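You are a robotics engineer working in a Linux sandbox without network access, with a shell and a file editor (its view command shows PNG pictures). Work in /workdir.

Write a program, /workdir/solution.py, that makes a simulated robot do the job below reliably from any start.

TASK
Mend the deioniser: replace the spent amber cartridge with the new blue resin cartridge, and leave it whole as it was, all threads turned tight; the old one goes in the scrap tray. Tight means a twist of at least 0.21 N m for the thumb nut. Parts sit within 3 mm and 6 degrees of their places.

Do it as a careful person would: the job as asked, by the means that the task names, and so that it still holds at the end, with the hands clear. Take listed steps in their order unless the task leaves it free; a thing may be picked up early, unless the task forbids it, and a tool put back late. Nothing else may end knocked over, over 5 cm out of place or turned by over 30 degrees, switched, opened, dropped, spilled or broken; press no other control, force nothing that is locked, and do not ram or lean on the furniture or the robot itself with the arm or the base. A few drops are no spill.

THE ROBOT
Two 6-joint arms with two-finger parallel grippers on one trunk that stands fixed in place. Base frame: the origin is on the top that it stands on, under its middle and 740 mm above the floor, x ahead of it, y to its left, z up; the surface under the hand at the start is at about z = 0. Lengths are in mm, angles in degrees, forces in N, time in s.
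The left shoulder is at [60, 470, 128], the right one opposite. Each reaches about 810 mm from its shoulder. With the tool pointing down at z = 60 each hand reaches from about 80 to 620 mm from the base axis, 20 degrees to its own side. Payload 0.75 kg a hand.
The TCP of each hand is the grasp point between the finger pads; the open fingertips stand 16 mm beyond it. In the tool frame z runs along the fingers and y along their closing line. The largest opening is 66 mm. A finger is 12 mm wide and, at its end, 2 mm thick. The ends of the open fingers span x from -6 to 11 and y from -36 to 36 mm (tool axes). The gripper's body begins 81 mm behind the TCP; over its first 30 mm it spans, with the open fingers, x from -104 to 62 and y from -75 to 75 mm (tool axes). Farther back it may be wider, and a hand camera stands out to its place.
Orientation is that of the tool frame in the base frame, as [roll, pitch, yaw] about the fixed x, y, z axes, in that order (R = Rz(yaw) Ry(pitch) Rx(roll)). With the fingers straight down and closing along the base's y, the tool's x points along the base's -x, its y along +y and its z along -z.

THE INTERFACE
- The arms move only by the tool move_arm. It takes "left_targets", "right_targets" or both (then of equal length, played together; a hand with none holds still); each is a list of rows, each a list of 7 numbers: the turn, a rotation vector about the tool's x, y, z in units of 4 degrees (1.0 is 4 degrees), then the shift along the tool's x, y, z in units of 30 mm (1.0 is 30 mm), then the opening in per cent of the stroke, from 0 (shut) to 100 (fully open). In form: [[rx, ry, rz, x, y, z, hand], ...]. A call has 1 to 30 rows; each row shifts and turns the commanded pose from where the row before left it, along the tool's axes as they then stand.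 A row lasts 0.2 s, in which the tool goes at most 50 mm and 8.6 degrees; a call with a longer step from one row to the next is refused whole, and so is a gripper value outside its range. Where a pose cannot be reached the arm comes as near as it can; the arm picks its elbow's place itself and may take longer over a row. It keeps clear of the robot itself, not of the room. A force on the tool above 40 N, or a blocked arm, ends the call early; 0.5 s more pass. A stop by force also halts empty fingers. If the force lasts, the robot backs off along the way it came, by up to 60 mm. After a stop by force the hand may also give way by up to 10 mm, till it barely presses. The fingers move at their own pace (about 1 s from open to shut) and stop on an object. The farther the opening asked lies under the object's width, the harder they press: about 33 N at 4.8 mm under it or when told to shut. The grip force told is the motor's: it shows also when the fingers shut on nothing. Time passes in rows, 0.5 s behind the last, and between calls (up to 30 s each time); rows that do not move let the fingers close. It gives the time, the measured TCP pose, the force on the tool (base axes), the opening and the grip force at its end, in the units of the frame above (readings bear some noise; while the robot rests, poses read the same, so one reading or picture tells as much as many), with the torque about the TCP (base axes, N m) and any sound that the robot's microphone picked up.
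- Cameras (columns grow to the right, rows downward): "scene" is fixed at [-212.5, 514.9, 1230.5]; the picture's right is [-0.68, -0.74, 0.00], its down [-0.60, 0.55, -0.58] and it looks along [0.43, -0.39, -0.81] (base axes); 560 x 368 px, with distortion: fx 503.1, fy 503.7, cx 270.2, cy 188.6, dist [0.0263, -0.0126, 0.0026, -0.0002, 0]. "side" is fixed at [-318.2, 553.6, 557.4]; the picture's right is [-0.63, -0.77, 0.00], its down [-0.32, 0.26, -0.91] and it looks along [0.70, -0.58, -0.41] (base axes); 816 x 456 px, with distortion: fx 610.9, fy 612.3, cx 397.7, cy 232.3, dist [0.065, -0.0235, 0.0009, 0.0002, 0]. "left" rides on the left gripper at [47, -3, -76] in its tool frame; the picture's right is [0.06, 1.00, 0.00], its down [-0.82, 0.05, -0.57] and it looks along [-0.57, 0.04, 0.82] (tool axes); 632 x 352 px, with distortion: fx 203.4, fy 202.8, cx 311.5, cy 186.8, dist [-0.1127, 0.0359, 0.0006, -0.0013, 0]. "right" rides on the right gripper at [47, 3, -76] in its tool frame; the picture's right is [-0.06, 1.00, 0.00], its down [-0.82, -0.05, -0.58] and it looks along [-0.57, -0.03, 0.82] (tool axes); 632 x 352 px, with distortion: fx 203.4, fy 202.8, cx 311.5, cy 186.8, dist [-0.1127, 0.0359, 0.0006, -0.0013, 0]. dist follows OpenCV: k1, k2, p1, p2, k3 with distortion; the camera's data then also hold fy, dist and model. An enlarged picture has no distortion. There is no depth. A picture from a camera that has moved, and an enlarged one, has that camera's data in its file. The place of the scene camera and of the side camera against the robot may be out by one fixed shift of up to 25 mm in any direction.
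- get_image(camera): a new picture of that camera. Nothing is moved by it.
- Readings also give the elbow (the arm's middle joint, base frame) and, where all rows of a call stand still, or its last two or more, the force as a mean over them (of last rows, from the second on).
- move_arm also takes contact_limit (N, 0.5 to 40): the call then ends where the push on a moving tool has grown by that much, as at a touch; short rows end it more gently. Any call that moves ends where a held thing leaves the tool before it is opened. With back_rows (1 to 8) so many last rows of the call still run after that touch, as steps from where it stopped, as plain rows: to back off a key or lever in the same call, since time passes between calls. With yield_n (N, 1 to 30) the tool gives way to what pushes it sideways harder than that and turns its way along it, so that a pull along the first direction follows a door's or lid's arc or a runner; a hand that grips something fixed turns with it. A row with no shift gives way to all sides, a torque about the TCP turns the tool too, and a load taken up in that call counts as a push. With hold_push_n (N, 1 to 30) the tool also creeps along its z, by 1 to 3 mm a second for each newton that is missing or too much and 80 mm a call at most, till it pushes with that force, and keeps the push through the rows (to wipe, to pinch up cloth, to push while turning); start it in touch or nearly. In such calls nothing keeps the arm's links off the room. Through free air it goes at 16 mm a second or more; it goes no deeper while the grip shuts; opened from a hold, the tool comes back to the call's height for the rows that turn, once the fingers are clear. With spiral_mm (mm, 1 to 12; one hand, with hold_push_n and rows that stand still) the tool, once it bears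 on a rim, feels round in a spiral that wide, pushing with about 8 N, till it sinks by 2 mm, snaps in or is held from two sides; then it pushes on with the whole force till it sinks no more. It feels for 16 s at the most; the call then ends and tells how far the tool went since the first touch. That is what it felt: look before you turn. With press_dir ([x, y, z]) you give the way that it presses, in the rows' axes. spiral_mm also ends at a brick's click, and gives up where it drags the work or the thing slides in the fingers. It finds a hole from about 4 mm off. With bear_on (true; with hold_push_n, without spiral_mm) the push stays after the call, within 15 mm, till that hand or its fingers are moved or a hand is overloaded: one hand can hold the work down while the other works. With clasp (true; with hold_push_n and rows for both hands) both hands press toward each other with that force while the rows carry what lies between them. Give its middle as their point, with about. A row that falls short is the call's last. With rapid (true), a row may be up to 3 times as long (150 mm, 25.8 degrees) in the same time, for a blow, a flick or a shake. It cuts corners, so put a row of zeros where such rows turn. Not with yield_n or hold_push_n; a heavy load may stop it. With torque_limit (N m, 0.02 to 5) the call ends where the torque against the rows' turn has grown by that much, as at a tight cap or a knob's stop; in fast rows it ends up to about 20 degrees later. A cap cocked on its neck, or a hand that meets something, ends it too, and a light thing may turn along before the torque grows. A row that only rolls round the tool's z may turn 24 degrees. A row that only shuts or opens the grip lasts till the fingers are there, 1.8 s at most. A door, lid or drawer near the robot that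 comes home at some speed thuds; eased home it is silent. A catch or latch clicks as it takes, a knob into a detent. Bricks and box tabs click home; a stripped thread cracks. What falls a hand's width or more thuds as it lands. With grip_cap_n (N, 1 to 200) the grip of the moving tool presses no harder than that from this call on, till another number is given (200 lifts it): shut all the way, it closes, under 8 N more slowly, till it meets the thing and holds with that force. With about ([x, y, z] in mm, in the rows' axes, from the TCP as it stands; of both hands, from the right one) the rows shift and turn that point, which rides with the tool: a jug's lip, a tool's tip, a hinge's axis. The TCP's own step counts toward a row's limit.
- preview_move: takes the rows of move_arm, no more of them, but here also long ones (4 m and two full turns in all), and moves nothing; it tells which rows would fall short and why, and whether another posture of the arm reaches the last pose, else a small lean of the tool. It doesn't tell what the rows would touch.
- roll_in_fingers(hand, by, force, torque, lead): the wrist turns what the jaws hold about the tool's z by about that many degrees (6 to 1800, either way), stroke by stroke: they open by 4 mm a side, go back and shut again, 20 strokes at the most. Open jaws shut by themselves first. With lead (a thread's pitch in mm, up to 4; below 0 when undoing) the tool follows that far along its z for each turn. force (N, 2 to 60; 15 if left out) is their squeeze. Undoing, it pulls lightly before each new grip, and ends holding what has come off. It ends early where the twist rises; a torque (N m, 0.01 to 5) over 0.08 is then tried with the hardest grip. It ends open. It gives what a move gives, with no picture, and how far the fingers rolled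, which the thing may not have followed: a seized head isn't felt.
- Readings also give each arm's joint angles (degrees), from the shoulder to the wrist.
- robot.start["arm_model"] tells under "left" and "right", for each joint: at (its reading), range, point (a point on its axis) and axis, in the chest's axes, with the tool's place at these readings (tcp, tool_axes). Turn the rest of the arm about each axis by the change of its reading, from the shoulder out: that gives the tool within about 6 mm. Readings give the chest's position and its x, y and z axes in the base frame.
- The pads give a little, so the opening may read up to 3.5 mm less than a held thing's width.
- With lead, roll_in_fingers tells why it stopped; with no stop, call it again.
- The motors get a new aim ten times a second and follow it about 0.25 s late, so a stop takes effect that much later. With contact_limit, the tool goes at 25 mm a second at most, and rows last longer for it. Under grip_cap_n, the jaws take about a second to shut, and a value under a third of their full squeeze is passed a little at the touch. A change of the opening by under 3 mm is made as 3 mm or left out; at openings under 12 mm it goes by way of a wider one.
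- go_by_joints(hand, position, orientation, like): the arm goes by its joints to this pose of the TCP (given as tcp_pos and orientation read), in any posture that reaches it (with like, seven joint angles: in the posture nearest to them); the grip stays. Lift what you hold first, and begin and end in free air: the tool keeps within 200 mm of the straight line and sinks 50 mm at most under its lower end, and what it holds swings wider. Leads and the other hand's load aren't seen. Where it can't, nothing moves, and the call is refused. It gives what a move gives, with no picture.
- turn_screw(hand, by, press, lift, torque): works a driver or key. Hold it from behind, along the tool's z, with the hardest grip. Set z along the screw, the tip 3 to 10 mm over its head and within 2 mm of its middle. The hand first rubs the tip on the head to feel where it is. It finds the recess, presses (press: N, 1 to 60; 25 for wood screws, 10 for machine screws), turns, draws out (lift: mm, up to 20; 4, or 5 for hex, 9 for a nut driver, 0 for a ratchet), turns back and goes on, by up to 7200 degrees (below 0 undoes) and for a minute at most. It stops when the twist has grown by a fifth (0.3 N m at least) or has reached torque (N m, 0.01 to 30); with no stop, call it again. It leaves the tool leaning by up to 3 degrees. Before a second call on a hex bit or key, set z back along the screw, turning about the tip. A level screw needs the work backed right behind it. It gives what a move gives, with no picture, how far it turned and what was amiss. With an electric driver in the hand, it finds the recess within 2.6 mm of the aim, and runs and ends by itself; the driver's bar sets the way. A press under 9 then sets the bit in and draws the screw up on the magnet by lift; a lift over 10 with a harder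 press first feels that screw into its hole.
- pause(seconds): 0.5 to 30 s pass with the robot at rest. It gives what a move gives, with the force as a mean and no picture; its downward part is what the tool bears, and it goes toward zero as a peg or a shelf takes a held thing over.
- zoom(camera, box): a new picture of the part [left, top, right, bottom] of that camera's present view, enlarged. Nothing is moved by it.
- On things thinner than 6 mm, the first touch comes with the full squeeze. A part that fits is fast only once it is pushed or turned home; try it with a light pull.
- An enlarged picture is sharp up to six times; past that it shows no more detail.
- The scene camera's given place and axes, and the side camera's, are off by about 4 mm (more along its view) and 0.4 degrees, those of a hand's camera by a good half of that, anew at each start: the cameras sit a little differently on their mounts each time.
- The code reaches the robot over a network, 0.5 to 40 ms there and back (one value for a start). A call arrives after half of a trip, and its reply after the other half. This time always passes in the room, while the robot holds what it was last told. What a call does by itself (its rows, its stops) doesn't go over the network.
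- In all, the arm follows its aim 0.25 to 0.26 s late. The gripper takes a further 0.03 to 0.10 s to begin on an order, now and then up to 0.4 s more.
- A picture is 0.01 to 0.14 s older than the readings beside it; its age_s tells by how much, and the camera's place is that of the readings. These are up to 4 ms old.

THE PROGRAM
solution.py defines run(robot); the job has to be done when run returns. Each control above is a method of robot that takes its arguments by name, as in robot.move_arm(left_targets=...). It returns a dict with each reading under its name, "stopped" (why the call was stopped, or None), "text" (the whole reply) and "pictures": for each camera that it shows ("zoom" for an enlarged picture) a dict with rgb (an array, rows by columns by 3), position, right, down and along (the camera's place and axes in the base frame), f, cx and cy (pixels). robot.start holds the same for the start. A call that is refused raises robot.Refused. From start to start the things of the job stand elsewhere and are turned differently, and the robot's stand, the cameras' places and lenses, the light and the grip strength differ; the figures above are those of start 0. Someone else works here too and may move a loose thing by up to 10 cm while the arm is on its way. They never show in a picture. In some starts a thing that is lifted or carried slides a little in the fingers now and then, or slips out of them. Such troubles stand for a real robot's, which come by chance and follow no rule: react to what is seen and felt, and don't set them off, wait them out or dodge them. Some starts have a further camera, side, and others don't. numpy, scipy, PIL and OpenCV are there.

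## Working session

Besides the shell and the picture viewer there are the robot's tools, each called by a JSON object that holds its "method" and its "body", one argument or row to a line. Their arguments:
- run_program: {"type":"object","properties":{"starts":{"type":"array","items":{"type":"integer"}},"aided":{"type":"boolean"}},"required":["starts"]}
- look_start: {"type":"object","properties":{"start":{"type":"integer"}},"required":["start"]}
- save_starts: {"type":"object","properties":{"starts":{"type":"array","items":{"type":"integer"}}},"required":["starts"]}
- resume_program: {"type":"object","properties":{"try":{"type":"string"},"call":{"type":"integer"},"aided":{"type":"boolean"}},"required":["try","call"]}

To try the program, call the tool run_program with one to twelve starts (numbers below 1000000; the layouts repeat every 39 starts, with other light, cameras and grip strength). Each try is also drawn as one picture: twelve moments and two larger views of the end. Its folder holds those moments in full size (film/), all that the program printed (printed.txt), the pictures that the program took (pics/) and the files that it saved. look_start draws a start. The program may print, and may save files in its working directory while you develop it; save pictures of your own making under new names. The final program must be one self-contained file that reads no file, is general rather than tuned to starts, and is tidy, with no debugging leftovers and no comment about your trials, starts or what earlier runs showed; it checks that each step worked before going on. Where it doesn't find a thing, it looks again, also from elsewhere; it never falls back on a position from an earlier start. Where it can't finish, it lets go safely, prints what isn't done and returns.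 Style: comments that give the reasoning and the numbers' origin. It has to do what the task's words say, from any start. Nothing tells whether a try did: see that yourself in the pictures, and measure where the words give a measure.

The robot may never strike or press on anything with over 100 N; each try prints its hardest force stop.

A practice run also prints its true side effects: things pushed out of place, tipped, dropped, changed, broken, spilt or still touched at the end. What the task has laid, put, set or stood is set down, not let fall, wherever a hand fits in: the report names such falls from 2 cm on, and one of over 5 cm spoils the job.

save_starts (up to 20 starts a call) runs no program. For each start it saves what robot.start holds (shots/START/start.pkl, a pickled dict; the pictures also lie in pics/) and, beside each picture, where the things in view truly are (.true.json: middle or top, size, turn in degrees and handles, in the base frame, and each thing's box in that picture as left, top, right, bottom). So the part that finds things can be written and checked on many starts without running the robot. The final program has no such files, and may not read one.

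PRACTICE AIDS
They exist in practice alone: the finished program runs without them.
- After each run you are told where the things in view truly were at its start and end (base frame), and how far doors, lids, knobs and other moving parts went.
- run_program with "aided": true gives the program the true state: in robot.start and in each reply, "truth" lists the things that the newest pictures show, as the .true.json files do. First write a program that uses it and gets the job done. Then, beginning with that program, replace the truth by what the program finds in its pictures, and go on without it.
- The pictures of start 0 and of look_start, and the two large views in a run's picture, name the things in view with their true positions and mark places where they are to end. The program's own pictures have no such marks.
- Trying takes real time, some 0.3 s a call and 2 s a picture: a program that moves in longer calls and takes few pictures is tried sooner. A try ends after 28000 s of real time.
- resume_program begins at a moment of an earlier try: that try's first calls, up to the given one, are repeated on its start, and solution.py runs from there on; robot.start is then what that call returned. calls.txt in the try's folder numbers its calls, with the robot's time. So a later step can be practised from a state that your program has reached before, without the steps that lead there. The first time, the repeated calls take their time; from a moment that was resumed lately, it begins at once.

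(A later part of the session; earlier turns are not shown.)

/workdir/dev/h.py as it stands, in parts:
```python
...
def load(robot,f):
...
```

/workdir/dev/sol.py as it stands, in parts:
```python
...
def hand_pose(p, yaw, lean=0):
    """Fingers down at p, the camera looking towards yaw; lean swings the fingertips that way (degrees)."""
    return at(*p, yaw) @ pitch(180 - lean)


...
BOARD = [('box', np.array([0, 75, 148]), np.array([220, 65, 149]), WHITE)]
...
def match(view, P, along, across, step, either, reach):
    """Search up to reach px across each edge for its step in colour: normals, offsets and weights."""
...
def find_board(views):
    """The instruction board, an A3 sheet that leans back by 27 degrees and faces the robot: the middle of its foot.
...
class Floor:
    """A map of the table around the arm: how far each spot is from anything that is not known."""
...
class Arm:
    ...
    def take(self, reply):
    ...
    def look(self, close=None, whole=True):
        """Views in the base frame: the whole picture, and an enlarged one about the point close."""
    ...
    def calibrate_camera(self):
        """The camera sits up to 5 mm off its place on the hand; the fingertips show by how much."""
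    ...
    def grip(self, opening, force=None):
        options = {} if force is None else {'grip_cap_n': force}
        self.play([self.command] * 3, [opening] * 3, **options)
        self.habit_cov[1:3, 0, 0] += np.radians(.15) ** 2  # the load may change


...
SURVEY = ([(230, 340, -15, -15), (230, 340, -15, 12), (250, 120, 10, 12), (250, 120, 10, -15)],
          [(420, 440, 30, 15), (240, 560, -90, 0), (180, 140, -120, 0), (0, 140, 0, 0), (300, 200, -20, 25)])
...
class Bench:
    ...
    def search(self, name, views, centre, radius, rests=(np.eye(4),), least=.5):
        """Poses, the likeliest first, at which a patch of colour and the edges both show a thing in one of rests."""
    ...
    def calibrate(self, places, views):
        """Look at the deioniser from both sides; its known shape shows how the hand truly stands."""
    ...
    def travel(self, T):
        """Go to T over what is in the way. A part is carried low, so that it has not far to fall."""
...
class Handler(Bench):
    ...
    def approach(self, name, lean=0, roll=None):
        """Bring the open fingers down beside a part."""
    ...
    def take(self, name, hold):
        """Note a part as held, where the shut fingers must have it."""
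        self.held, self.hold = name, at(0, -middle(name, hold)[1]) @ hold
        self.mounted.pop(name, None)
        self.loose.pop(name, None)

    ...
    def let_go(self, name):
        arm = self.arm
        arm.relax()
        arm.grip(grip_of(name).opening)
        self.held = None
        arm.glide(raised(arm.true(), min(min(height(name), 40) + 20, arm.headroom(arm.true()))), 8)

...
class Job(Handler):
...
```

{"method": "run_program", "body": {
  "starts": [1013,1014,1015,1016,1017,1018,1019,1020,1021,1022,1023,1024]
}}

```text
start 1013: the program ran to its end; ended at 1030 s after 794 calls; force stops 0; side effects: none; picture: runs/098_start1013/film.png
truly, at the start (base frame, mm): deioniser base middle [341.0, 152.0, 67.0], turned -119.0 degrees; carbon cartridge middle [370.0, 203.0, 64.0], turned -119.0 degrees; blue resin cartridge middle [237.0, 359.0, 42.0], turned -58.0 degrees; fine filter cartridge middle [313.0, 102.0, 64.0], turned -119.0 degrees; deioniser head middle [341.0, 152.0, 105.0], turned -119.0 degrees; pressure sleeve middle [390.0, 240.0, 118.0], turned -119.0 degrees; pressure sleeve middle [292.0, 65.0, 118.0], turned -119.0 degrees; thumb nut middle [390.0, 240.0, 131.0], turned -119.0 degrees; thumb nut middle [292.0, 65.0, 131.0], turned -119.0 degrees; spent amber cartridge middle [341.0, 152.0, 64.0], turned -119.0 degrees; spent tray top [354.0, -93.0, 4.0], turned -98.0 degrees; sonde body middle [340.0, -480.0, 38.0], turned -90.0 degrees; battery middle [248.0, -355.0, 30.0], turned -90.0 degrees; sealing ring middle [215.0, -480.0, 16.0], turned -90.0 degrees; battery middle [202.0, -355.0, 30.0], turned -90.0 degrees; seal rest middle [215.0, -480.0, 7.0], turned -90.0 degrees
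truly, at the end (base frame, mm): deioniser base middle [340.0, 154.0, 67.0], turned -119.0 degrees; carbon cartridge middle [368.0, 205.0, 64.0], turned -119.0 degrees; blue resin cartridge middle [340.0, 154.0, 64.0], turned -71.0 degrees; fine filter cartridge middle [312.0, 103.0, 64.0], turned -119.0 degrees; deioniser head middle [340.0, 154.0, 105.0], turned -118.0 degrees; pressure sleeve middle [387.0, 241.0, 118.0], turned -89.0 degrees; pressure sleeve middle [292.0, 66.0, 117.0], turned -120.0 degrees; thumb nut middle [388.0, 242.0, 131.0], turned -113.0 degrees; thumb nut middle [292.0, 66.0, 130.0], turned 36.0 degrees; spent amber cartridge middle [322.0, -81.0, 46.0], turned -96.0 degrees; spent tray top [354.0, -93.0, 4.0], turned -98.0 degrees; leaflet middle [570.0, 113.0, 133.0], turned -93.0 degrees; sonde body middle [340.0, -480.0, 38.0], turned -90.0 degrees; battery middle [248.0, -355.0, 30.0], turned -90.0 degrees; sealing ring middle [215.0, -480.0, 16.0], turned -90.0 degrees; battery middle [202.0, -355.0, 30.0], turned -90.0 degrees
The deioniser is mended.

start 1014: the program ran to its end; ended at 1001 s after 754 calls; force stops 0; side effects: none; picture: runs/098_start1014/film.png
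truly, at the start (base frame, mm): deioniser base middle [277.0, 216.0, 67.0], turned -105.0 degrees; carbon cartridge middle [292.0, 272.0, 64.0], turned -105.0 degrees; blue resin cartridge middle [445.0, 102.0, 42.0], turned -34.0 degrees; fine filter cartridge middle [262.0, 160.0, 64.0], turned -105.0 degrees; deioniser head middle [277.0, 216.0, 105.0], turned -105.0 degrees; pressure sleeve middle [302.0, 313.0, 118.0], turned -105.0 degrees; pressure sleeve middle [252.0, 119.0, 118.0], turned -105.0 degrees; thumb nut middle [302.0, 313.0, 131.0], turned -105.0 degrees; thumb nut middle [252.0, 119.0, 131.0], turned -105.0 degrees; spent amber cartridge middle [277.0, 216.0, 64.0], turned -105.0 degrees; spent tray top [336.0, -62.0, 4.0], turned -101.0 degrees; sealing ring middle [265.0, -430.0, 16.0], turned -90.0 degrees; sonde body middle [390.0, -430.0, 38.0], turned -90.0 degrees; seal rest middle [265.0, -430.0, 7.0], turned -90.0 degrees; battery middle [298.0, -305.0, 30.0], turned -90.0 degrees; battery middle [252.0, -305.0, 30.0], turned -90.0 degrees
truly, at the end (base frame, mm): deioniser base middle [277.0, 216.0, 67.0], turned -105.0 degrees; carbon cartridge middle [291.0, 272.0, 64.0], turned -105.0 degrees; blue resin cartridge middle [277.0, 216.0, 64.0], turned -64.0 degrees; fine filter cartridge middle [262.0, 160.0, 64.0], turned -105.0 degrees; deioniser head middle [277.0, 216.0, 105.0], turned -104.0 degrees; pressure sleeve middle [302.0, 313.0, 118.0], turned 167.0 degrees; pressure sleeve middle [252.0, 120.0, 117.0], turned 121.0 degrees; thumb nut middle [302.0, 313.0, 131.0], turned 17.0 degrees; thumb nut middle [251.0, 119.0, 130.0], turned -62.0 degrees; spent amber cartridge middle [307.0, -41.0, 46.0], turned -71.0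 degrees; spent tray top [336.0, -62.0, 4.0], turned -101.0 degrees; sealing ring middle [265.0, -430.0, 16.0], turned -90.0 degrees; sonde body middle [390.0, -430.0, 38.0], turned -90.0 degrees; seal rest middle [265.0, -430.0, 7.0], turned -90.0 degrees; battery middle [298.0, -305.0, 30.0], turned -90.0 degrees; battery middle [252.0, -305.0, 30.0], turned -90.0 degrees
The deioniser is mended.

start 1015: the program ran to its end; ended at 1022 s after 777 calls; force stops 0; side effects: none; picture: runs/098_start1015/film.png
truly, at the start (base frame, mm): deioniser base middle [280.0, 141.0, 67.0], turned -47.0 degrees; carbon cartridge middle [240.0, 183.0, 64.0], turned -47.0 degrees; blue resin cartridge middle [217.0, 317.0, 42.0], turned 41.0 degrees; fine filter cartridge middle [320.0, 99.0, 64.0], turned -47.0 degrees; deioniser head middle [280.0, 141.0, 105.0], turned -47.0 degrees; pressure sleeve middle [212.0, 214.0, 118.0], turned -47.0 degrees; pressure sleeve middle [349.0, 69.0, 118.0], turned -47.0 degrees; thumb nut middle [212.0, 214.0, 131.0], turned -47.0 degrees; thumb nut middle [349.0, 69.0, 131.0], turned -47.0 degrees; spent amber cartridge middle [280.0, 141.0, 64.0], turned -47.0 degrees; spent tray top [215.0, -99.0, 4.0], turned -101.0 degrees; sonde body middle [340.0, -480.0, 38.0], turned -90.0 degrees; battery middle [248.0, -355.0, 30.0], turned -90.0 degrees; sealing ring middle [215.0, -480.0, 16.0], turned -90.0 degrees; battery middle [202.0, -355.0, 30.0], turned -90.0 degrees; seal rest middle [215.0, -480.0, 7.0], turned -90.0 degrees
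truly, at the end (base frame, mm): deioniser base middle [280.0, 141.0, 67.0], turned -47.0 degrees; carbon cartridge middle [241.0, 183.0, 64.0], turned -46.0 degrees; blue resin cartridge middle [281.0, 142.0, 64.0], turned 9.0 degrees; fine filter cartridge middle [320.0, 99.0, 64.0], turned -46.0 degrees; deioniser head middle [281.0, 141.0, 105.0], turned -46.0 degrees; pressure sleeve middle [212.0, 214.0, 118.0], turned -31.0 degrees; pressure sleeve middle [350.0, 69.0, 117.0], turned 63.0 degrees; thumb nut middle [212.0, 214.0, 131.0], turned -116.0 degrees; thumb nut middle [349.0, 69.0, 130.0], turned 168.0 degrees; spent amber cartridge middle [185.0, -82.0, 46.0], turned -72.0 degrees; spent tray top [215.0, -99.0, 4.0], turned -101.0 degrees; sonde body middle [340.0, -480.0, 38.0], turned -90.0 degrees; leaflet middle [550.0, 187.0, 133.0], turned -85.0 degrees; battery middle [248.0, -355.0, 30.0], turned -90.0 degrees; sealing ring middle [215.0, -480.0, 16.0], turned -90.0 degrees; scrap tray middle [215.0, -99.0, 12.0], turned -101.0 degrees
The deioniser is mended.

start 1016: the program ran to its end; ended at 1001 s after 759 calls; force stops 0; side effects: none; picture: runs/098_start1016/film.png
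truly, at the start (base frame, mm): deioniser base middle [261.0, 217.0, 67.0], turned -104.0 degrees; carbon cartridge middle [276.0, 273.0, 64.0], turned -104.0 degrees; blue resin cartridge middle [428.0, 161.0, 42.0], turned 33.0 degrees; fine filter cartridge middle [247.0, 161.0, 64.0], turned -104.0 degrees; deioniser head middle [261.0, 217.0, 105.0], turned -104.0 degrees; pressure sleeve middle [286.0, 314.0, 118.0], turned -104.0 degrees; pressure sleeve middle [237.0, 120.0, 118.0], turned -104.0 degrees; thumb nut middle [286.0, 314.0, 131.0], turned -104.0 degrees; thumb nut middle [237.0, 120.0, 131.0], turned -104.0 degrees; spent amber cartridge middle [261.0, 217.0, 64.0], turned -104.0 degrees; spent tray top [297.0, -72.0, 4.0], turned -123.0 degrees; sealing ring middle [265.0, -430.0, 16.0], turned -90.0 degrees; sonde body middle [390.0, -430.0, 38.0], turned -90.0 degrees; seal rest middle [265.0, -430.0, 7.0], turned -90.0 degrees; battery middle [298.0, -305.0, 30.0], turned -90.0 degrees; battery middle [252.0, -305.0, 30.0], turned -90.0 degrees
truly, at the end (base frame, mm): deioniser base middle [261.0, 217.0, 67.0], turned -104.0 degrees; carbon cartridge middle [275.0, 274.0, 64.0], turned -104.0 degrees; blue resin cartridge middle [261.0, 218.0, 64.0], turned 35.0 degrees; fine filter cartridge middle [247.0, 161.0, 64.0], turned -104.0 degrees; deioniser head middle [261.0, 217.0, 105.0], turned -104.0 degrees; pressure sleeve middle [285.0, 314.0, 118.0], turned -59.0 degrees; pressure sleeve middle [237.0, 121.0, 117.0], turned -73.0 degrees; thumb nut middle [286.0, 314.0, 131.0], turned -100.0 degrees; thumb nut middle [237.0, 120.0, 130.0], turned 21.0 degrees; spent amber cartridge middle [270.0, -42.0, 46.0], turned -123.0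 degrees; spent tray top [297.0, -72.0, 4.0], turned -123.0 degrees; sealing ring middle [265.0, -430.0, 16.0], turned -90.0 degrees; sonde body middle [390.0, -430.0, 38.0], turned -90.0 degrees; seal rest middle [265.0, -430.0, 7.0], turned -90.0 degrees; battery middle [298.0, -305.0, 30.0], turned -90.0 degrees; battery middle [252.0, -305.0, 30.0], turned -90.0 degrees
The deioniser is mended.

start 1017: the program ran to its end; ended at 960 s after 742 calls; force stops 0; side effects: none; picture: runs/098_start1017/film.png
truly, at the start (base frame, mm): deioniser base middle [286.0, 176.0, 67.0], turned -52.0 degrees; carbon cartridge middle [250.0, 222.0, 64.0], turned -52.0 degrees; blue resin cartridge middle [405.0, 391.0, 42.0], turned -1.0 degrees; fine filter cartridge middle [321.0, 130.0, 64.0], turned -52.0 degrees; deioniser head middle [286.0, 176.0, 105.0], turned -52.0 degrees; pressure sleeve middle [224.0, 255.0, 118.0], turned -52.0 degrees; pressure sleeve middle [347.0, 97.0, 118.0], turned -52.0 degrees; thumb nut middle [224.0, 255.0, 131.0], turned -52.0 degrees; thumb nut middle [347.0, 97.0, 131.0], turned -52.0 degrees; spent amber cartridge middle [286.0, 176.0, 64.0], turned -52.0 degrees; spent tray top [177.0, -56.0, 4.0], turned 121.0 degrees; sonde body middle [340.0, -480.0, 38.0], turned -90.0 degrees; battery middle [248.0, -355.0, 30.0], turned -90.0 degrees; sealing ring middle [215.0, -480.0, 16.0], turned -90.0 degrees; battery middle [202.0, -355.0, 30.0], turned -90.0 degrees; seal rest middle [215.0, -480.0, 7.0], turned -90.0 degrees
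truly, at the end (base frame, mm): deioniser base middle [286.0, 176.0, 67.0], turned -52.0 degrees; carbon cartridge middle [250.0, 222.0, 64.0], turned -52.0 degrees; blue resin cartridge middle [286.0, 176.0, 64.0], turned -37.0 degrees; fine filter cartridge middle [321.0, 130.0, 64.0], turned -52.0 degrees; deioniser head middle [286.0, 176.0, 105.0], turned -52.0 degrees; pressure sleeve middle [225.0, 255.0, 118.0], turned -113.0 degrees; pressure sleeve middle [347.0, 98.0, 117.0], turned -53.0 degrees; thumb nut middle [224.0, 255.0, 131.0], turned -169.0 degrees; thumb nut middle [347.0, 97.0, 130.0], turned -21.0 degrees; spent amber cartridge middle [205.0, -29.0, 46.0], turned -74.0 degrees; spent tray top [177.0, -56.0, 4.0], turned 121.0 degrees; sonde body middle [340.0, -480.0, 38.0], turned -90.0 degrees; leaflet middle [549.0, 106.0, 133.0], turned -85.0 degrees; battery middle [248.0, -355.0, 30.0], turned -90.0 degrees; sealing ring middle [215.0, -480.0, 16.0], turned -90.0 degrees; scrap tray middle [177.0, -56.0, 12.0], turned 121.0 degrees
The deioniser is mended.

start 1018: the program ran to its end; ended at 1018 s after 755 calls; force stops 0; side effects: none; picture: runs/098_start1018/film.png
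truly, at the start (base frame, mm): deioniser base middle [266.0, 258.0, 67.0], turned -171.0 degrees; carbon cartridge middle [324.0, 267.0, 64.0], turned -171.0 degrees; blue resin cartridge middle [291.0, 432.0, 42.0], turned 71.0 degrees; fine filter cartridge middle [209.0, 249.0, 64.0], turned -171.0 degrees; deioniser head middle [266.0, 258.0, 105.0], turned -171.0 degrees; pressure sleeve middle [365.0, 273.0, 118.0], turned -171.0 degrees; pressure sleeve middle [168.0, 242.0, 118.0], turned -171.0 degrees; thumb nut middle [365.0, 273.0, 131.0], turned -171.0 degrees; thumb nut middle [168.0, 242.0, 131.0], turned -171.0 degrees; spent amber cartridge middle [266.0, 258.0, 64.0], turned -171.0 degrees; spent tray top [331.0, 8.0, 4.0], turned -105.0 degrees; sonde body middle [340.0, -430.0, 38.0], turned -90.0 degrees; sealing ring middle [215.0, -430.0, 16.0], turned -90.0 degrees; seal rest middle [215.0, -430.0, 7.0], turned -90.0 degrees; battery middle [248.0, -305.0, 30.0], turned -90.0 degrees; battery middle [202.0, -305.0, 30.0], turned -90.0 degrees
truly, at the end (base frame, mm): deioniser base middle [266.0, 258.0, 67.0], turned -171.0 degrees; carbon cartridge middle [324.0, 266.0, 64.0], turned -171.0 degrees; blue resin cartridge middle [267.0, 258.0, 64.0], turned 35.0 degrees; fine filter cartridge middle [209.0, 249.0, 64.0], turned -171.0 degrees; deioniser head middle [266.0, 258.0, 105.0], turned -171.0 degrees; pressure sleeve middle [365.0, 273.0, 118.0], turned -158.0 degrees; pressure sleeve middle [168.0, 242.0, 118.0], turned 70.0 degrees; thumb nut middle [365.0, 273.0, 131.0], turned 68.0 degrees; thumb nut middle [168.0, 242.0, 130.0], turned -165.0 degrees; spent amber cartridge middle [300.0, 29.0, 46.0], turned 164.0 degrees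; spent tray top [331.0, 8.0, 4.0], turned -105.0 degrees; sonde body middle [340.0, -430.0, 38.0], turned -90.0 degrees; sealing ring middle [215.0, -430.0, 16.0], turned -90.0 degrees; seal rest middle [215.0, -430.0, 7.0], turned -90.0 degrees; leaflet middle [555.0, 157.0, 133.0], turned -86.0 degrees; battery middle [248.0, -305.0, 30.0], turned -90.0 degrees
The deioniser is mended.

start 1019: the program ran to its end; ended at 1040 s after 786 calls; force stops 0; side effects: none; picture: runs/098_start1019/film.png
truly, at the start (base frame, mm): deioniser base middle [193.0, 173.0, 67.0], turned -30.0 degrees; carbon cartridge middle [143.0, 202.0, 64.0], turned -30.0 degrees; blue resin cartridge middle [414.0, 352.0, 42.0], turned 103.0 degrees; fine filter cartridge middle [243.0, 143.0, 64.0], turned -30.0 degrees; deioniser head middle [193.0, 173.0, 105.0], turned -30.0 degrees; pressure sleeve middle [107.0, 223.0, 118.0], turned -30.0 degrees; pressure sleeve middle [279.0, 122.0, 118.0], turned -30.0 degrees; thumb nut middle [107.0, 223.0, 131.0], turned -30.0 degrees; thumb nut middle [279.0, 122.0, 131.0], turned -30.0 degrees; spent amber cartridge middle [193.0, 173.0, 64.0], turned -30.0 degrees; spent tray top [402.0, -50.0, 4.0], turned -73.0 degrees; sealing ring middle [265.0, -430.0, 16.0], turned -90.0 degrees; sonde body middle [390.0, -430.0, 38.0], turned -90.0 degrees; seal rest middle [265.0, -430.0, 7.0], turned -90.0 degrees; battery middle [298.0, -305.0, 30.0], turned -90.0 degrees; battery middle [252.0, -305.0, 30.0], turned -90.0 degrees
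truly, at the end (base frame, mm): deioniser base middle [193.0, 173.0, 67.0], turned -30.0 degrees; carbon cartridge middle [143.0, 202.0, 64.0], turned -30.0 degrees; blue resin cartridge middle [193.0, 174.0, 64.0], turned 86.0 degrees; fine filter cartridge middle [243.0, 144.0, 64.0], turned -30.0 degrees; deioniser head middle [194.0, 173.0, 105.0], turned -30.0 degrees; pressure sleeve middle [107.0, 224.0, 118.0], turned -138.0 degrees; pressure sleeve middle [279.0, 123.0, 117.0], turned 59.0 degrees; thumb nut middle [107.0, 223.0, 131.0], turned -119.0 degrees; thumb nut middle [280.0, 123.0, 130.0], turned 101.0 degrees; spent amber cartridge middle [362.0, -57.0, 46.0], turned -27.0 degrees; spent tray top [402.0, -50.0, 4.0], turned -73.0 degrees; sealing ring middle [265.0, -430.0, 16.0], turned -90.0 degrees; sonde body middle [390.0, -430.0, 38.0], turned -90.0 degrees; seal rest middle [265.0, -430.0, 7.0], turned -90.0 degrees; battery middle [298.0, -305.0, 30.0], turned -90.0 degrees; battery middle [252.0, -305.0, 30.0], turned -90.0 degrees
The deioniser is mended.

start 1020: the program ran to its end; ended at 1002 s after 785 calls; force stops 0; side effects: none; picture: runs/098_start1020/film.png
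truly, at the start (base frame, mm): deioniser base middle [205.0, 205.0, 67.0], turned -109.0 degrees; carbon cartridge middle [224.0, 260.0, 64.0], turned -109.0 degrees; blue resin cartridge middle [372.0, 330.0, 42.0], turned 122.0 degrees; fine filter cartridge middle [186.0, 151.0, 64.0], turned -109.0 degrees; deioniser head middle [205.0, 205.0, 105.0], turned -109.0 degrees; pressure sleeve middle [238.0, 300.0, 118.0], turned -109.0 degrees; pressure sleeve middle [172.0, 111.0, 118.0], turned -109.0 degrees; thumb nut middle [238.0, 300.0, 131.0], turned -109.0 degrees; thumb nut middle [172.0, 111.0, 131.0], turned -109.0 degrees; spent amber cartridge middle [205.0, 205.0, 64.0], turned -109.0 degrees; spent tray top [216.0, -51.0, 4.0], turned -127.0 degrees; sonde body middle [340.0, -480.0, 38.0], turned -90.0 degrees; battery middle [248.0, -355.0, 30.0], turned -90.0 degrees; sealing ring middle [215.0, -480.0, 16.0], turned -90.0 degrees; battery middle [202.0, -355.0, 30.0], turned -90.0 degrees; seal rest middle [215.0, -480.0, 7.0], turned -90.0 degrees
truly, at the end (base frame, mm): deioniser base middle [205.0, 205.0, 67.0], turned -109.0 degrees; carbon cartridge middle [224.0, 260.0, 64.0], turned -109.0 degrees; blue resin cartridge middle [205.0, 205.0, 64.0], turned 86.0 degrees; fine filter cartridge middle [186.0, 151.0, 64.0], turned -109.0 degrees; deioniser head middle [205.0, 206.0, 105.0], turned -109.0 degrees; pressure sleeve middle [238.0, 300.0, 118.0], turned 56.0 degrees; pressure sleeve middle [173.0, 111.0, 117.0], turned -109.0 degrees; thumb nut middle [238.0, 300.0, 131.0], turned -71.0 degrees; thumb nut middle [172.0, 111.0, 130.0], turned -149.0 degrees; spent amber cartridge middle [194.0, -20.0, 46.0], turned -124.0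 degrees; spent tray top [216.0, -51.0, 4.0], turned -127.0 degrees; sonde body middle [340.0, -480.0, 38.0], turned -90.0 degrees; battery middle [248.0, -355.0, 30.0], turned -90.0 degrees; sealing ring middle [215.0, -480.0, 16.0], turned -90.0 degrees; battery middle [202.0, -355.0, 30.0], turned -90.0 degrees; seal rest middle [215.0, -480.0, 7.0], turned -90.0 degrees
The deioniser is mended.

start 1021: the program ran to its end; ended at 1156 s after 863 calls; force stops 0; side effects: none; picture: runs/098_start1021/film.png
truly, at the start (base frame, mm): deioniser base middle [406.0, 203.0, 67.0], turned -93.0 degrees; carbon cartridge middle [409.0, 261.0, 64.0], turned -93.0 degrees; blue resin cartridge middle [227.0, 318.0, 42.0], turned -30.0 degrees; fine filter cartridge middle [402.0, 145.0, 64.0], turned -93.0 degrees; deioniser head middle [406.0, 203.0, 105.0], turned -93.0 degrees; pressure sleeve middle [411.0, 303.0, 118.0], turned -93.0 degrees; pressure sleeve middle [400.0, 103.0, 118.0], turned -93.0 degrees; thumb nut middle [411.0, 303.0, 131.0], turned -93.0 degrees; thumb nut middle [400.0, 103.0, 131.0], turned -93.0 degrees; spent amber cartridge middle [406.0, 203.0, 64.0], turned -93.0 degrees; spent tray top [419.0, -45.0, 4.0], turned -122.0 degrees; sealing ring middle [265.0, -430.0, 16.0], turned -90.0 degrees; leaflet middle [598.0, 295.0, 133.0], turned -90.0 degrees; sonde body middle [390.0, -430.0, 38.0], turned -90.0 degrees; seal rest middle [265.0, -430.0, 7.0], turned -90.0 degrees; battery middle [298.0, -305.0, 30.0], turned -90.0 degrees
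truly, at the end (base frame, mm): deioniser base middle [403.0, 203.0, 67.0], turned -95.0 degrees; carbon cartridge middle [408.0, 261.0, 64.0], turned -94.0 degrees; blue resin cartridge middle [403.0, 203.0, 64.0], turned -19.0 degrees; fine filter cartridge middle [399.0, 145.0, 64.0], turned -94.0 degrees; deioniser head middle [404.0, 203.0, 105.0], turned -95.0 degrees; pressure sleeve middle [411.0, 303.0, 118.0], turned 156.0 degrees; pressure sleeve middle [396.0, 103.0, 118.0], turned 44.0 degrees; thumb nut middle [411.0, 303.0, 131.0], turned 23.0 degrees; thumb nut middle [395.0, 103.0, 131.0], turned -177.0 degrees; spent amber cartridge middle [397.0, -19.0, 46.0], turned -92.0 degrees; spent tray top [419.0, -45.0, 4.0], turned -122.0 degrees; leaflet middle [598.0, 295.0, 133.0], turned -90.0 degrees; sealing ring middle [265.0, -430.0, 16.0], turned -90.0 degrees; sonde body middle [390.0, -430.0, 38.0], turned -90.0 degrees; seal rest middle [265.0, -430.0, 7.0], turned -90.0 degrees; scrap tray middle [419.0, -45.0, 12.0], turned -122.0 degrees
Trying to move the seal to the blue cartridge: the seal is cocked on the spigot.
The deioniser is mended.

start 1022: the program ran to its end; ended at 998 s after 755 calls; force stops 0; side effects: none; picture: runs/098_start1022/film.png
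truly, at the start (base frame, mm): deioniser base middle [232.0, 155.0, 67.0], turned -32.0 degrees; carbon cartridge middle [183.0, 186.0, 64.0], turned -32.0 degrees; blue resin cartridge middle [362.0, 356.0, 42.0], turned 90.0 degrees; fine filter cartridge middle [282.0, 124.0, 64.0], turned -32.0 degrees; deioniser head middle [232.0, 155.0, 105.0], turned -32.0 degrees; pressure sleeve middle [148.0, 208.0, 118.0], turned -32.0 degrees; pressure sleeve middle [317.0, 102.0, 118.0], turned -32.0 degrees; thumb nut middle [148.0, 208.0, 131.0], turned -32.0 degrees; thumb nut middle [317.0, 102.0, 131.0], turned -32.0 degrees; spent amber cartridge middle [232.0, 155.0, 64.0], turned -32.0 degrees; spent tray top [317.0, -106.0, 4.0], turned -84.0 degrees; sonde body middle [340.0, -480.0, 38.0], turned -90.0 degrees; sealing ring middle [215.0, -480.0, 16.0], turned -90.0 degrees; battery middle [248.0, -355.0, 30.0], turned -90.0 degrees; seal rest middle [215.0, -480.0, 7.0], turned -90.0 degrees; battery middle [202.0, -355.0, 30.0], turned -90.0 degrees
truly, at the end (base frame, mm): deioniser base middle [233.0, 155.0, 67.0], turned -32.0 degrees; carbon cartridge middle [184.0, 186.0, 64.0], turned -32.0 degrees; blue resin cartridge middle [232.0, 156.0, 64.0], turned 43.0 degrees; fine filter cartridge middle [282.0, 124.0, 64.0], turned -32.0 degrees; deioniser head middle [233.0, 155.0, 105.0], turned -32.0 degrees; pressure sleeve middle [148.0, 208.0, 118.0], turned -153.0 degrees; pressure sleeve middle [317.0, 103.0, 117.0], turned 56.0 degrees; thumb nut middle [148.0, 208.0, 131.0], turned -127.0 degrees; thumb nut middle [317.0, 102.0, 130.0], turned 177.0 degrees; spent amber cartridge middle [281.0, -102.0, 46.0], turned -39.0 degrees; spent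 tray top [317.0, -106.0, 4.0], turned -84.0 degrees; sonde body middle [340.0, -480.0, 38.0], turned -90.0 degrees; sealing ring middle [215.0, -480.0, 16.0], turned -90.0 degrees; battery middle [248.0, -355.0, 30.0], turned -90.0 degrees; seal rest middle [215.0, -480.0, 7.0], turned -90.0 degrees; battery middle [202.0, -355.0, 30.0], turned -90.0 degrees
The deioniser is mended.

start 1023: the program ran to its end; ended at 1031 s after 771 calls; force stops 0; side effects: none; picture: runs/098_start1023/film.png
truly, at the start (base frame, mm): deioniser base middle [389.0, 251.0, 67.0], turned -85.0 degrees; carbon cartridge middle [384.0, 309.0, 64.0], turned -85.0 degrees; blue resin cartridge middle [196.0, 263.0, 42.0], turned 147.0 degrees; fine filter cartridge middle [393.0, 193.0, 64.0], turned -85.0 degrees; deioniser head middle [389.0, 251.0, 105.0], turned -85.0 degrees; pressure sleeve middle [380.0, 350.0, 118.0], turned -85.0 degrees; pressure sleeve middle [397.0, 151.0, 118.0], turned -85.0 degrees; thumb nut middle [380.0, 350.0, 131.0], turned -85.0 degrees; thumb nut middle [397.0, 151.0, 131.0], turned -85.0 degrees; spent amber cartridge middle [389.0, 251.0, 64.0], turned -85.0 degrees; spent tray top [301.0, 34.0, 4.0], turned 99.0 degrees; sealing ring middle [265.0, -480.0, 16.0], turned -90.0 degrees; battery middle [298.0, -355.0, 30.0], turned -90.0 degrees; sonde body middle [390.0, -480.0, 38.0], turned -90.0 degrees; battery middle [252.0, -355.0, 30.0], turned -90.0 degrees; seal rest middle [265.0, -480.0, 7.0], turned -90.0 degrees
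truly, at the end (base frame, mm): deioniser base middle [387.0, 251.0, 67.0], turned -84.0 degrees; carbon cartridge middle [381.0, 309.0, 64.0], turned -84.0 degrees; blue resin cartridge middle [386.0, 251.0, 64.0], turned 169.0 degrees; fine filter cartridge middle [393.0, 194.0, 64.0], turned -84.0 degrees; deioniser head middle [387.0, 251.0, 105.0], turned -84.0 degrees; pressure sleeve middle [376.0, 350.0, 118.0], turned 157.0 degrees; pressure sleeve middle [398.0, 152.0, 117.0], turned 80.0 degrees; thumb nut middle [376.0, 351.0, 131.0], turned 122.0 degrees; thumb nut middle [397.0, 152.0, 130.0], turned 78.0 degrees; spent amber cartridge middle [262.0, 44.0, 46.0], turned -111.0 degrees; spent tray top [301.0, 34.0, 4.0], turned 99.0 degrees; leaflet middle [618.0, 185.0, 133.0], turned -86.0 degrees; sealing ring middle [265.0, -480.0, 16.0], turned -90.0 degrees; scrap tray middle [301.0, 34.0, 12.0], turned 99.0 degrees; battery middle [298.0, -355.0, 30.0], turned -90.0 degrees; sonde body middle [390.0, -480.0, 38.0], turned -90.0 degrees
The deioniser is mended.

start 1024: the program ran to its end; ended at 1013 s after 800 calls; force stops 0; side effects: none; picture: runs/098_start1024/film.png
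truly, at the start (base frame, mm): deioniser base middle [297.0, 137.0, 67.0], turned -131.0 degrees; carbon cartridge middle [335.0, 180.0, 64.0], turned -131.0 degrees; blue resin cartridge middle [409.0, 414.0, 42.0], turned 128.0 degrees; fine filter cartridge middle [259.0, 93.0, 64.0], turned -131.0 degrees; deioniser head middle [297.0, 137.0, 105.0], turned -131.0 degrees; pressure sleeve middle [363.0, 212.0, 118.0], turned -131.0 degrees; pressure sleeve middle [231.0, 62.0, 118.0], turned -131.0 degrees; thumb nut middle [363.0, 212.0, 131.0], turned -131.0 degrees; thumb nut middle [231.0, 62.0, 131.0], turned -131.0 degrees; spent amber cartridge middle [297.0, 137.0, 64.0], turned -131.0 degrees; spent tray top [311.0, -116.0, 4.0], turned -111.0 degrees; sonde body middle [340.0, -480.0, 38.0], turned -90.0 degrees; sealing ring middle [215.0, -480.0, 16.0], turned -90.0 degrees; battery middle [248.0, -355.0, 30.0], turned -90.0 degrees; seal rest middle [215.0, -480.0, 7.0], turned -90.0 degrees; battery middle [202.0, -355.0, 30.0], turned -90.0 degrees
truly, at the end (base frame, mm): deioniser base middle [293.0, 140.0, 67.0], turned -132.0 degrees; carbon cartridge middle [332.0, 183.0, 64.0], turned -132.0 degrees; blue resin cartridge middle [293.0, 140.0, 64.0], turned 78.0 degrees; fine filter cartridge middle [255.0, 97.0, 64.0], turned -132.0 degrees; deioniser head middle [294.0, 140.0, 105.0], turned -132.0 degrees; pressure sleeve middle [359.0, 215.0, 118.0], turned -130.0 degrees; pressure sleeve middle [227.0, 65.0, 117.0], turned -130.0 degrees; thumb nut middle [359.0, 215.0, 131.0], turned 148.0 degrees; thumb nut middle [226.0, 66.0, 130.0], turned -98.0 degrees; spent amber cartridge middle [282.0, -96.0, 46.0], turned -109.0 degrees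; spent tray top [311.0, -116.0, 4.0], turned -111.0 degrees; leaflet middle [541.0, 150.0, 133.0], turned -89.0 degrees; sonde body middle [340.0, -480.0, 38.0], turned -90.0 degrees; sealing ring middle [215.0, -480.0, 16.0], turned -90.0 degrees; battery middle [248.0, -355.0, 30.0], turned -90.0 degrees; seal rest middle [215.0, -480.0, 7.0], turned -90.0 degrees
The deioniser is mended.
```

View /workdir/runs/098_start1021/film.png

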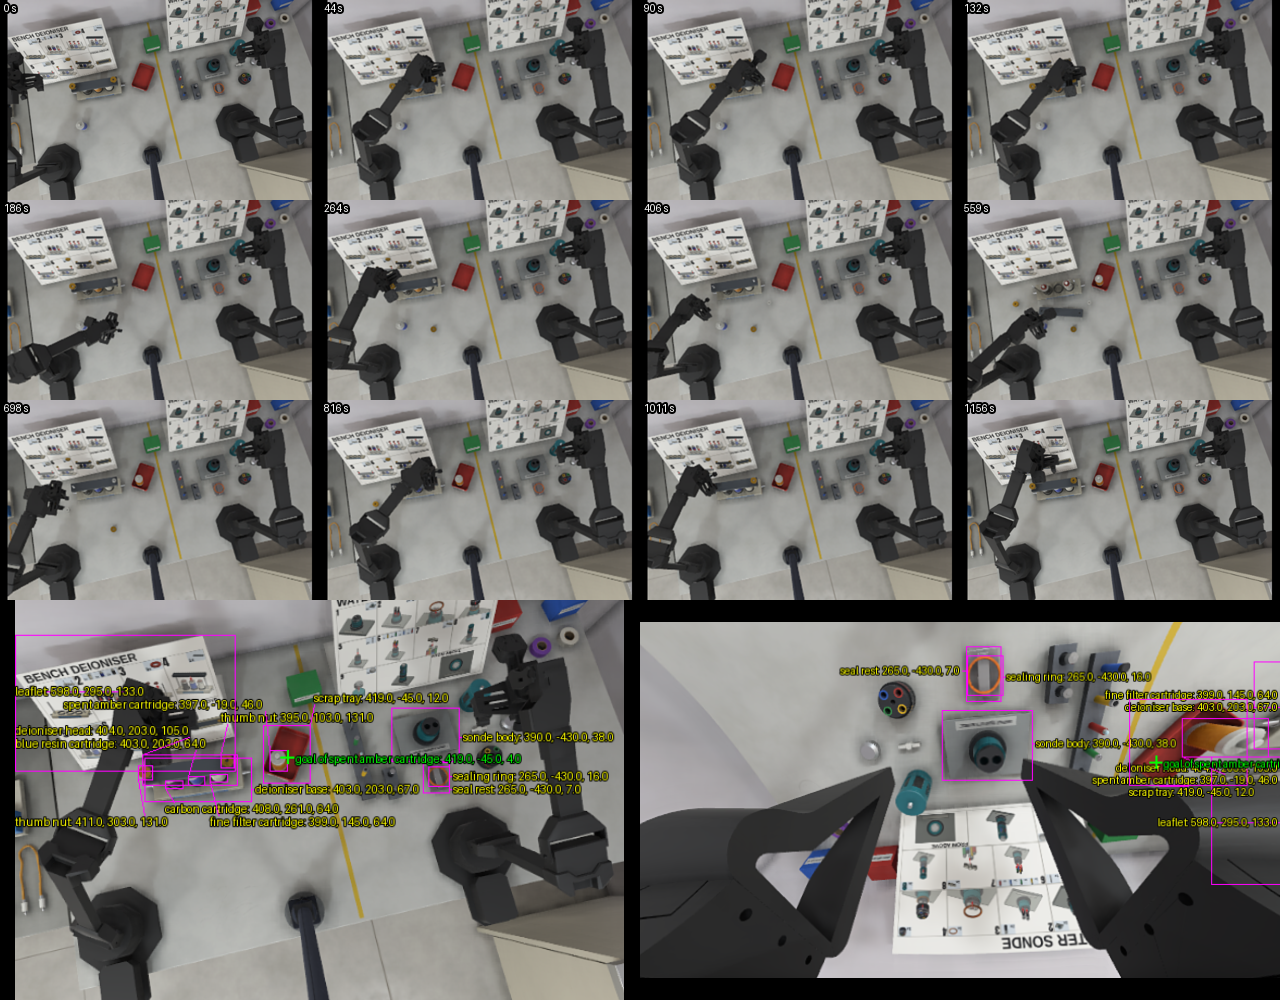

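```bash
cd /workdir; cat dev/tq.py; ls runs/098_start1021; ls runs/098_start1021/pics | grep png | awk -F_ '$1>=300 && $1<=520' | tr '\n' ' '; ls runs/098_start1021/pics | grep png | sort -n | tail -4; sed -n 1,3p runs/098_start1021/calls.txt
```

```text
import sys,re,glob
for pat in sys.argv[1:]:
  for d in sorted(glob.glob('/workdir/runs/'+pat+'*')):
    try: L=open(d+'/log.txt').read().split('\n')
    except: continue
    step=-1; seq=[]; out=[]
    for l in L:
        m=re.search(r'== STEP (\d+)',l)
        if m: step=int(m[1])
        m=re.search(r'roll (-?\d+) q7 (-?[\d.]+) M (-?[\d.]+)',l)
        if m and step==15: seq.append((int(m[1]),float(m[3])))
        m=re.search(r'tighten (nut \d) ([\d.]+) friction ([\d.]+)',l)
        if m:
            f=float(m[3]); out.append('%s(%d°): %s'%(m[1][-1],float(m[2]),' '.join('%d'%round(100*(b-f)) for a,b in seq[-7:]))); seq=[]
    print(d.split('start')[1],' | '.join(out))
calls.txt
film
film.png
pics
printed.txt
solution.py
301_zoom.png 303_zoom.png 306_zoom.png 317_left.png 318_zoom.png 326_left.png 327_zoom.png 329_left.png 330_zoom.png 333_left.png 334_zoom.png 344_left.png 345_zoom.png 355_zoom.png 358_zoom.png 360_left.png 361_zoom.png 378_left.png 379_zoom.png 395_left.png 396_zoom.png 412_left.png 413_zoom.png 415_left.png 418_left.png 419_zoom.png 427_zoom.png 430_zoom.png 432_left.png 434_zoom.png 443_left.png 444_zoom.png 447_left.png 448_zoom.png 457_zoom.png 459_zoom.png 461_left.png 462_zoom.png 480_left.png 481_zoom.png 482_left.png 483_zoom.png 487_left.png 488_zoom.png 497_left.png 498_zoom.png 500_left.png 501_zoom.png 503_left.png 504_zoom.png 884_zoom.png
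906_left.png
907_zoom.png
921_left.png
1 1.6 s move_arm
2 1.6 s get_image
3 1.7 s zoom
```

```bash
cd /workdir && cat > dev/sealpics.py <<'EOF'
import sys,glob,os,cv2,numpy as np
ims=[]
for d in sorted(glob.glob('/workdir/runs/'+sys.argv[1]+'_start*')):
    calls=[l.split() for l in open(d+'/calls.txt')]; kinds=[c[3] for c in calls if len(c)>3]
    shots=[i for i,k in enumerate(kinds) if k in('get_image','zoom')]
    files=sorted([f for f in os.listdir(d+'/pics') if f.endswith('png') and not f.startswith('000')],key=lambda f:int(f.split('_')[0]))
    hit=[i for i in range(300,len(kinds)-3) if kinds[i:i+4]==['get_image','zoom','get_image','zoom']]
    if not hit or len(files)!=len(shots): print(d,len(files),len(shots),hit); continue
    im=cv2.resize(cv2.imread(d+'/pics/'+files[shots.index(hit[0]+3)]),(320,180)); cv2.putText(im,d.split('start')[1],(5,20),0,.7,(0,0,255),2); ims.append(im)
while len(ims)%4: ims.append(0*ims[0])
cv2.imwrite('/workdir/v/m.png',np.vstack([np.hstack(ims[i:i+4]) for i in range(0,len(ims),4)]))
EOF
python dev/sealpics.py 098
```

```text
(no output)
```

View /workdir/v/m.png

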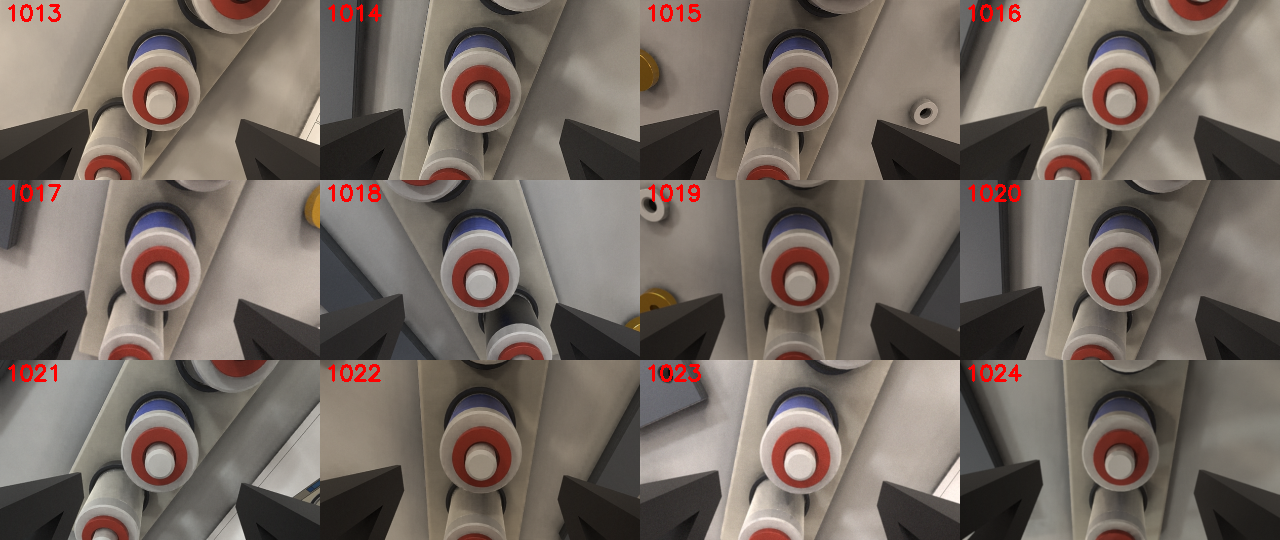

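{"method": "save_starts", "body": {
  "starts": [1021]
}}

```text
shots/1021: start.pkl, pics/000_scene.true.json, pics/000_right.true.json, pics/000_left.true.json, pics/000_side.true.json
```

```bash
cd /workdir && cat > dev/x11.py <<'EOF'
def run(robot):
    ST['tap']=Tap(robot); first=pickle.load(open('/workdir/shots/%d/start.pkl'%CFG['start'],'rb'))
    now=robot.get_image(camera='left'); rest=robot.pause(seconds=.5)
    ST['tap'].start={**first,**{k:v for k,v in rest.items() if k!='pictures'}}; ST['cams']=list(first['pictures'])
    job=ST['job']=Job(ST['tap']); arm=job.arm; job.mounted['blue']=job.mounted.pop('amber')
    arm.calibrate_camera(); views=[]
    for x,y,yaw,lean in SURVEY[0]: job.travel(hand_pose([x,y,300],yaw,lean)); views+=arm.look()
    print(job.calibrate(job.search('base',views,Floor.CENTRE,Floor.RADIUS),views))
    job.fixtures.append((BOARD,find_board(views)))
    def nuts(): return [(t['centre'],t['yaw']) for t in robot.get_image(camera='scene')['truth']+robot.get_image(camera='left')['truth'] if 'thumb' in t['name']]
    for name in ('nut 2','nut 1'):
        job.approach(name,roll=60); print(name,'before',nuts())
        r=robot.roll_in_fingers(hand='left',by=60,force=40,torque=.21,lead=1.25); arm.take(r); arm.command=arm.read
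        print([l for l in r['text'].split('\n') if not re.match(r'(left|right|chest|t:)',l)][:4],r['stopped']); arm.grip(52); print(name,'after',nuts())
        job.let_go(name)
EOF
cat build.py; echo '{"draw":0,"start":1021}' > dev/cfg.json; python build.py h x11; tail -1 runs/098_start1021/calls.txt
```

```text
import sys,glob
text='\n\n'.join(open(f).read().rstrip('\n')+'\n' for f in sorted(glob.glob('/workdir/src/*.py')))
open('/workdir/dev/sol.py','w').write(text)
for h in sys.argv[1:]: text+='\n\n'+open('/workdir/dev/'+h+'.py').read()
open('/workdir/solution.py','w').write(text)
print(len(text.split('\n')),'lines')
2058 lines
863 1155.8 s get_image
```

{"method": "resume_program", "body": {
  "try": "098_start1021",
  "call": 863,
  "aided": true
}}

```text
start 1021: the program ran to its end; ended at 1290 s after 56 calls; force stops 0; side effects: none; picture: runs/100_start1021/film.png
truly, at the start (base frame, mm): deioniser base middle [406.0, 203.0, 67.0], turned -93.0 degrees; carbon cartridge middle [409.0, 261.0, 64.0], turned -93.0 degrees; blue resin cartridge middle [227.0, 318.0, 42.0], turned -30.0 degrees; fine filter cartridge middle [402.0, 145.0, 64.0], turned -93.0 degrees; deioniser head middle [406.0, 203.0, 105.0], turned -93.0 degrees; pressure sleeve middle [411.0, 303.0, 118.0], turned -93.0 degrees; pressure sleeve middle [400.0, 103.0, 118.0], turned -93.0 degrees; thumb nut middle [411.0, 303.0, 131.0], turned -93.0 degrees; thumb nut middle [400.0, 103.0, 131.0], turned -93.0 degrees; spent amber cartridge middle [406.0, 203.0, 64.0], turned -93.0 degrees; spent tray top [419.0, -45.0, 4.0], turned -122.0 degrees; sealing ring middle [265.0, -430.0, 16.0], turned -90.0 degrees; leaflet middle [598.0, 295.0, 133.0], turned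 -90.0 degrees; sonde body middle [390.0, -430.0, 38.0], turned -90.0 degrees; seal rest middle [265.0, -430.0, 7.0], turned -90.0 degrees; battery middle [298.0, -305.0, 30.0], turned -90.0 degrees
truly, at the end (base frame, mm): deioniser base middle [403.0, 203.0, 67.0], turned -95.0 degrees; carbon cartridge middle [408.0, 261.0, 64.0], turned -94.0 degrees; blue resin cartridge middle [403.0, 203.0, 64.0], turned -19.0 degrees; fine filter cartridge middle [399.0, 145.0, 64.0], turned -94.0 degrees; deioniser head middle [404.0, 203.0, 105.0], turned -95.0 degrees; pressure sleeve middle [411.0, 303.0, 118.0], turned 156.0 degrees; pressure sleeve middle [396.0, 103.0, 118.0], turned 44.0 degrees; thumb nut middle [411.0, 303.0, 131.0], turned 23.0 degrees; thumb nut middle [395.0, 103.0, 131.0], turned -177.0 degrees; spent amber cartridge middle [397.0, -19.0, 46.0], turned -92.0 degrees; spent tray top [419.0, -45.0, 4.0], turned -122.0 degrees; leaflet middle [598.0, 295.0, 133.0], turned -90.0 degrees; sealing ring middle [265.0, -430.0, 16.0], turned -90.0 degrees; sonde body middle [390.0, -430.0, 38.0], turned -90.0 degrees; seal rest middle [265.0, -430.0, 7.0], turned -90.0 degrees; battery middle [298.0, -305.0, 30.0], turned -90.0 degrees
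True
nut 2 before [([411.0, 303.0, 131.0], 23.0), ([395.0, 103.0, 131.0], -177.0), ([411.0, 303.0, 131.0], 23.0), ([395.0, 103.0, 131.0], -177.0)]
['fingers rolled: 1.0', 'strokes: 2', 'stopped: the twist at the wrist rose to the torque asked for'] the twist at the wrist rose to the torque asked for
nut 2 after [([411.0, 303.0, 131.0], 23.0), ([395.0, 103.0, 131.0], -177.0), ([411.0, 303.0, 131.0], 23.0), ([395.0, 103.0, 131.0], -177.0)]
nut 1 before [([411.0, 303.0, 131.0], 23.0), ([395.0, 103.0, 131.0], -177.0), ([411.0, 303.0, 131.0], 23.0), ([395.0, 103.0, 131.0], -177.0)]
['fingers rolled: 0.0', 'strokes: 2', 'stopped: the twist at the wrist rose to the torque asked for'] the twist at the wrist rose to the torque asked for
nut 1 after [([411.0, 303.0, 131.0], 23.0), ([395.0, 103.0, 131.0], -177.0), ([411.0, 303.0, 131.0], 23.0), ([395.0, 103.0, 131.0], -177.0)]
```

```bash
cd /workdir && echo '{"draw":0}' > dev/cfg.json && python build.py && cmp solution.py runs/098_start1021/solution.py && echo same
```

```text
1884 lines
same
```

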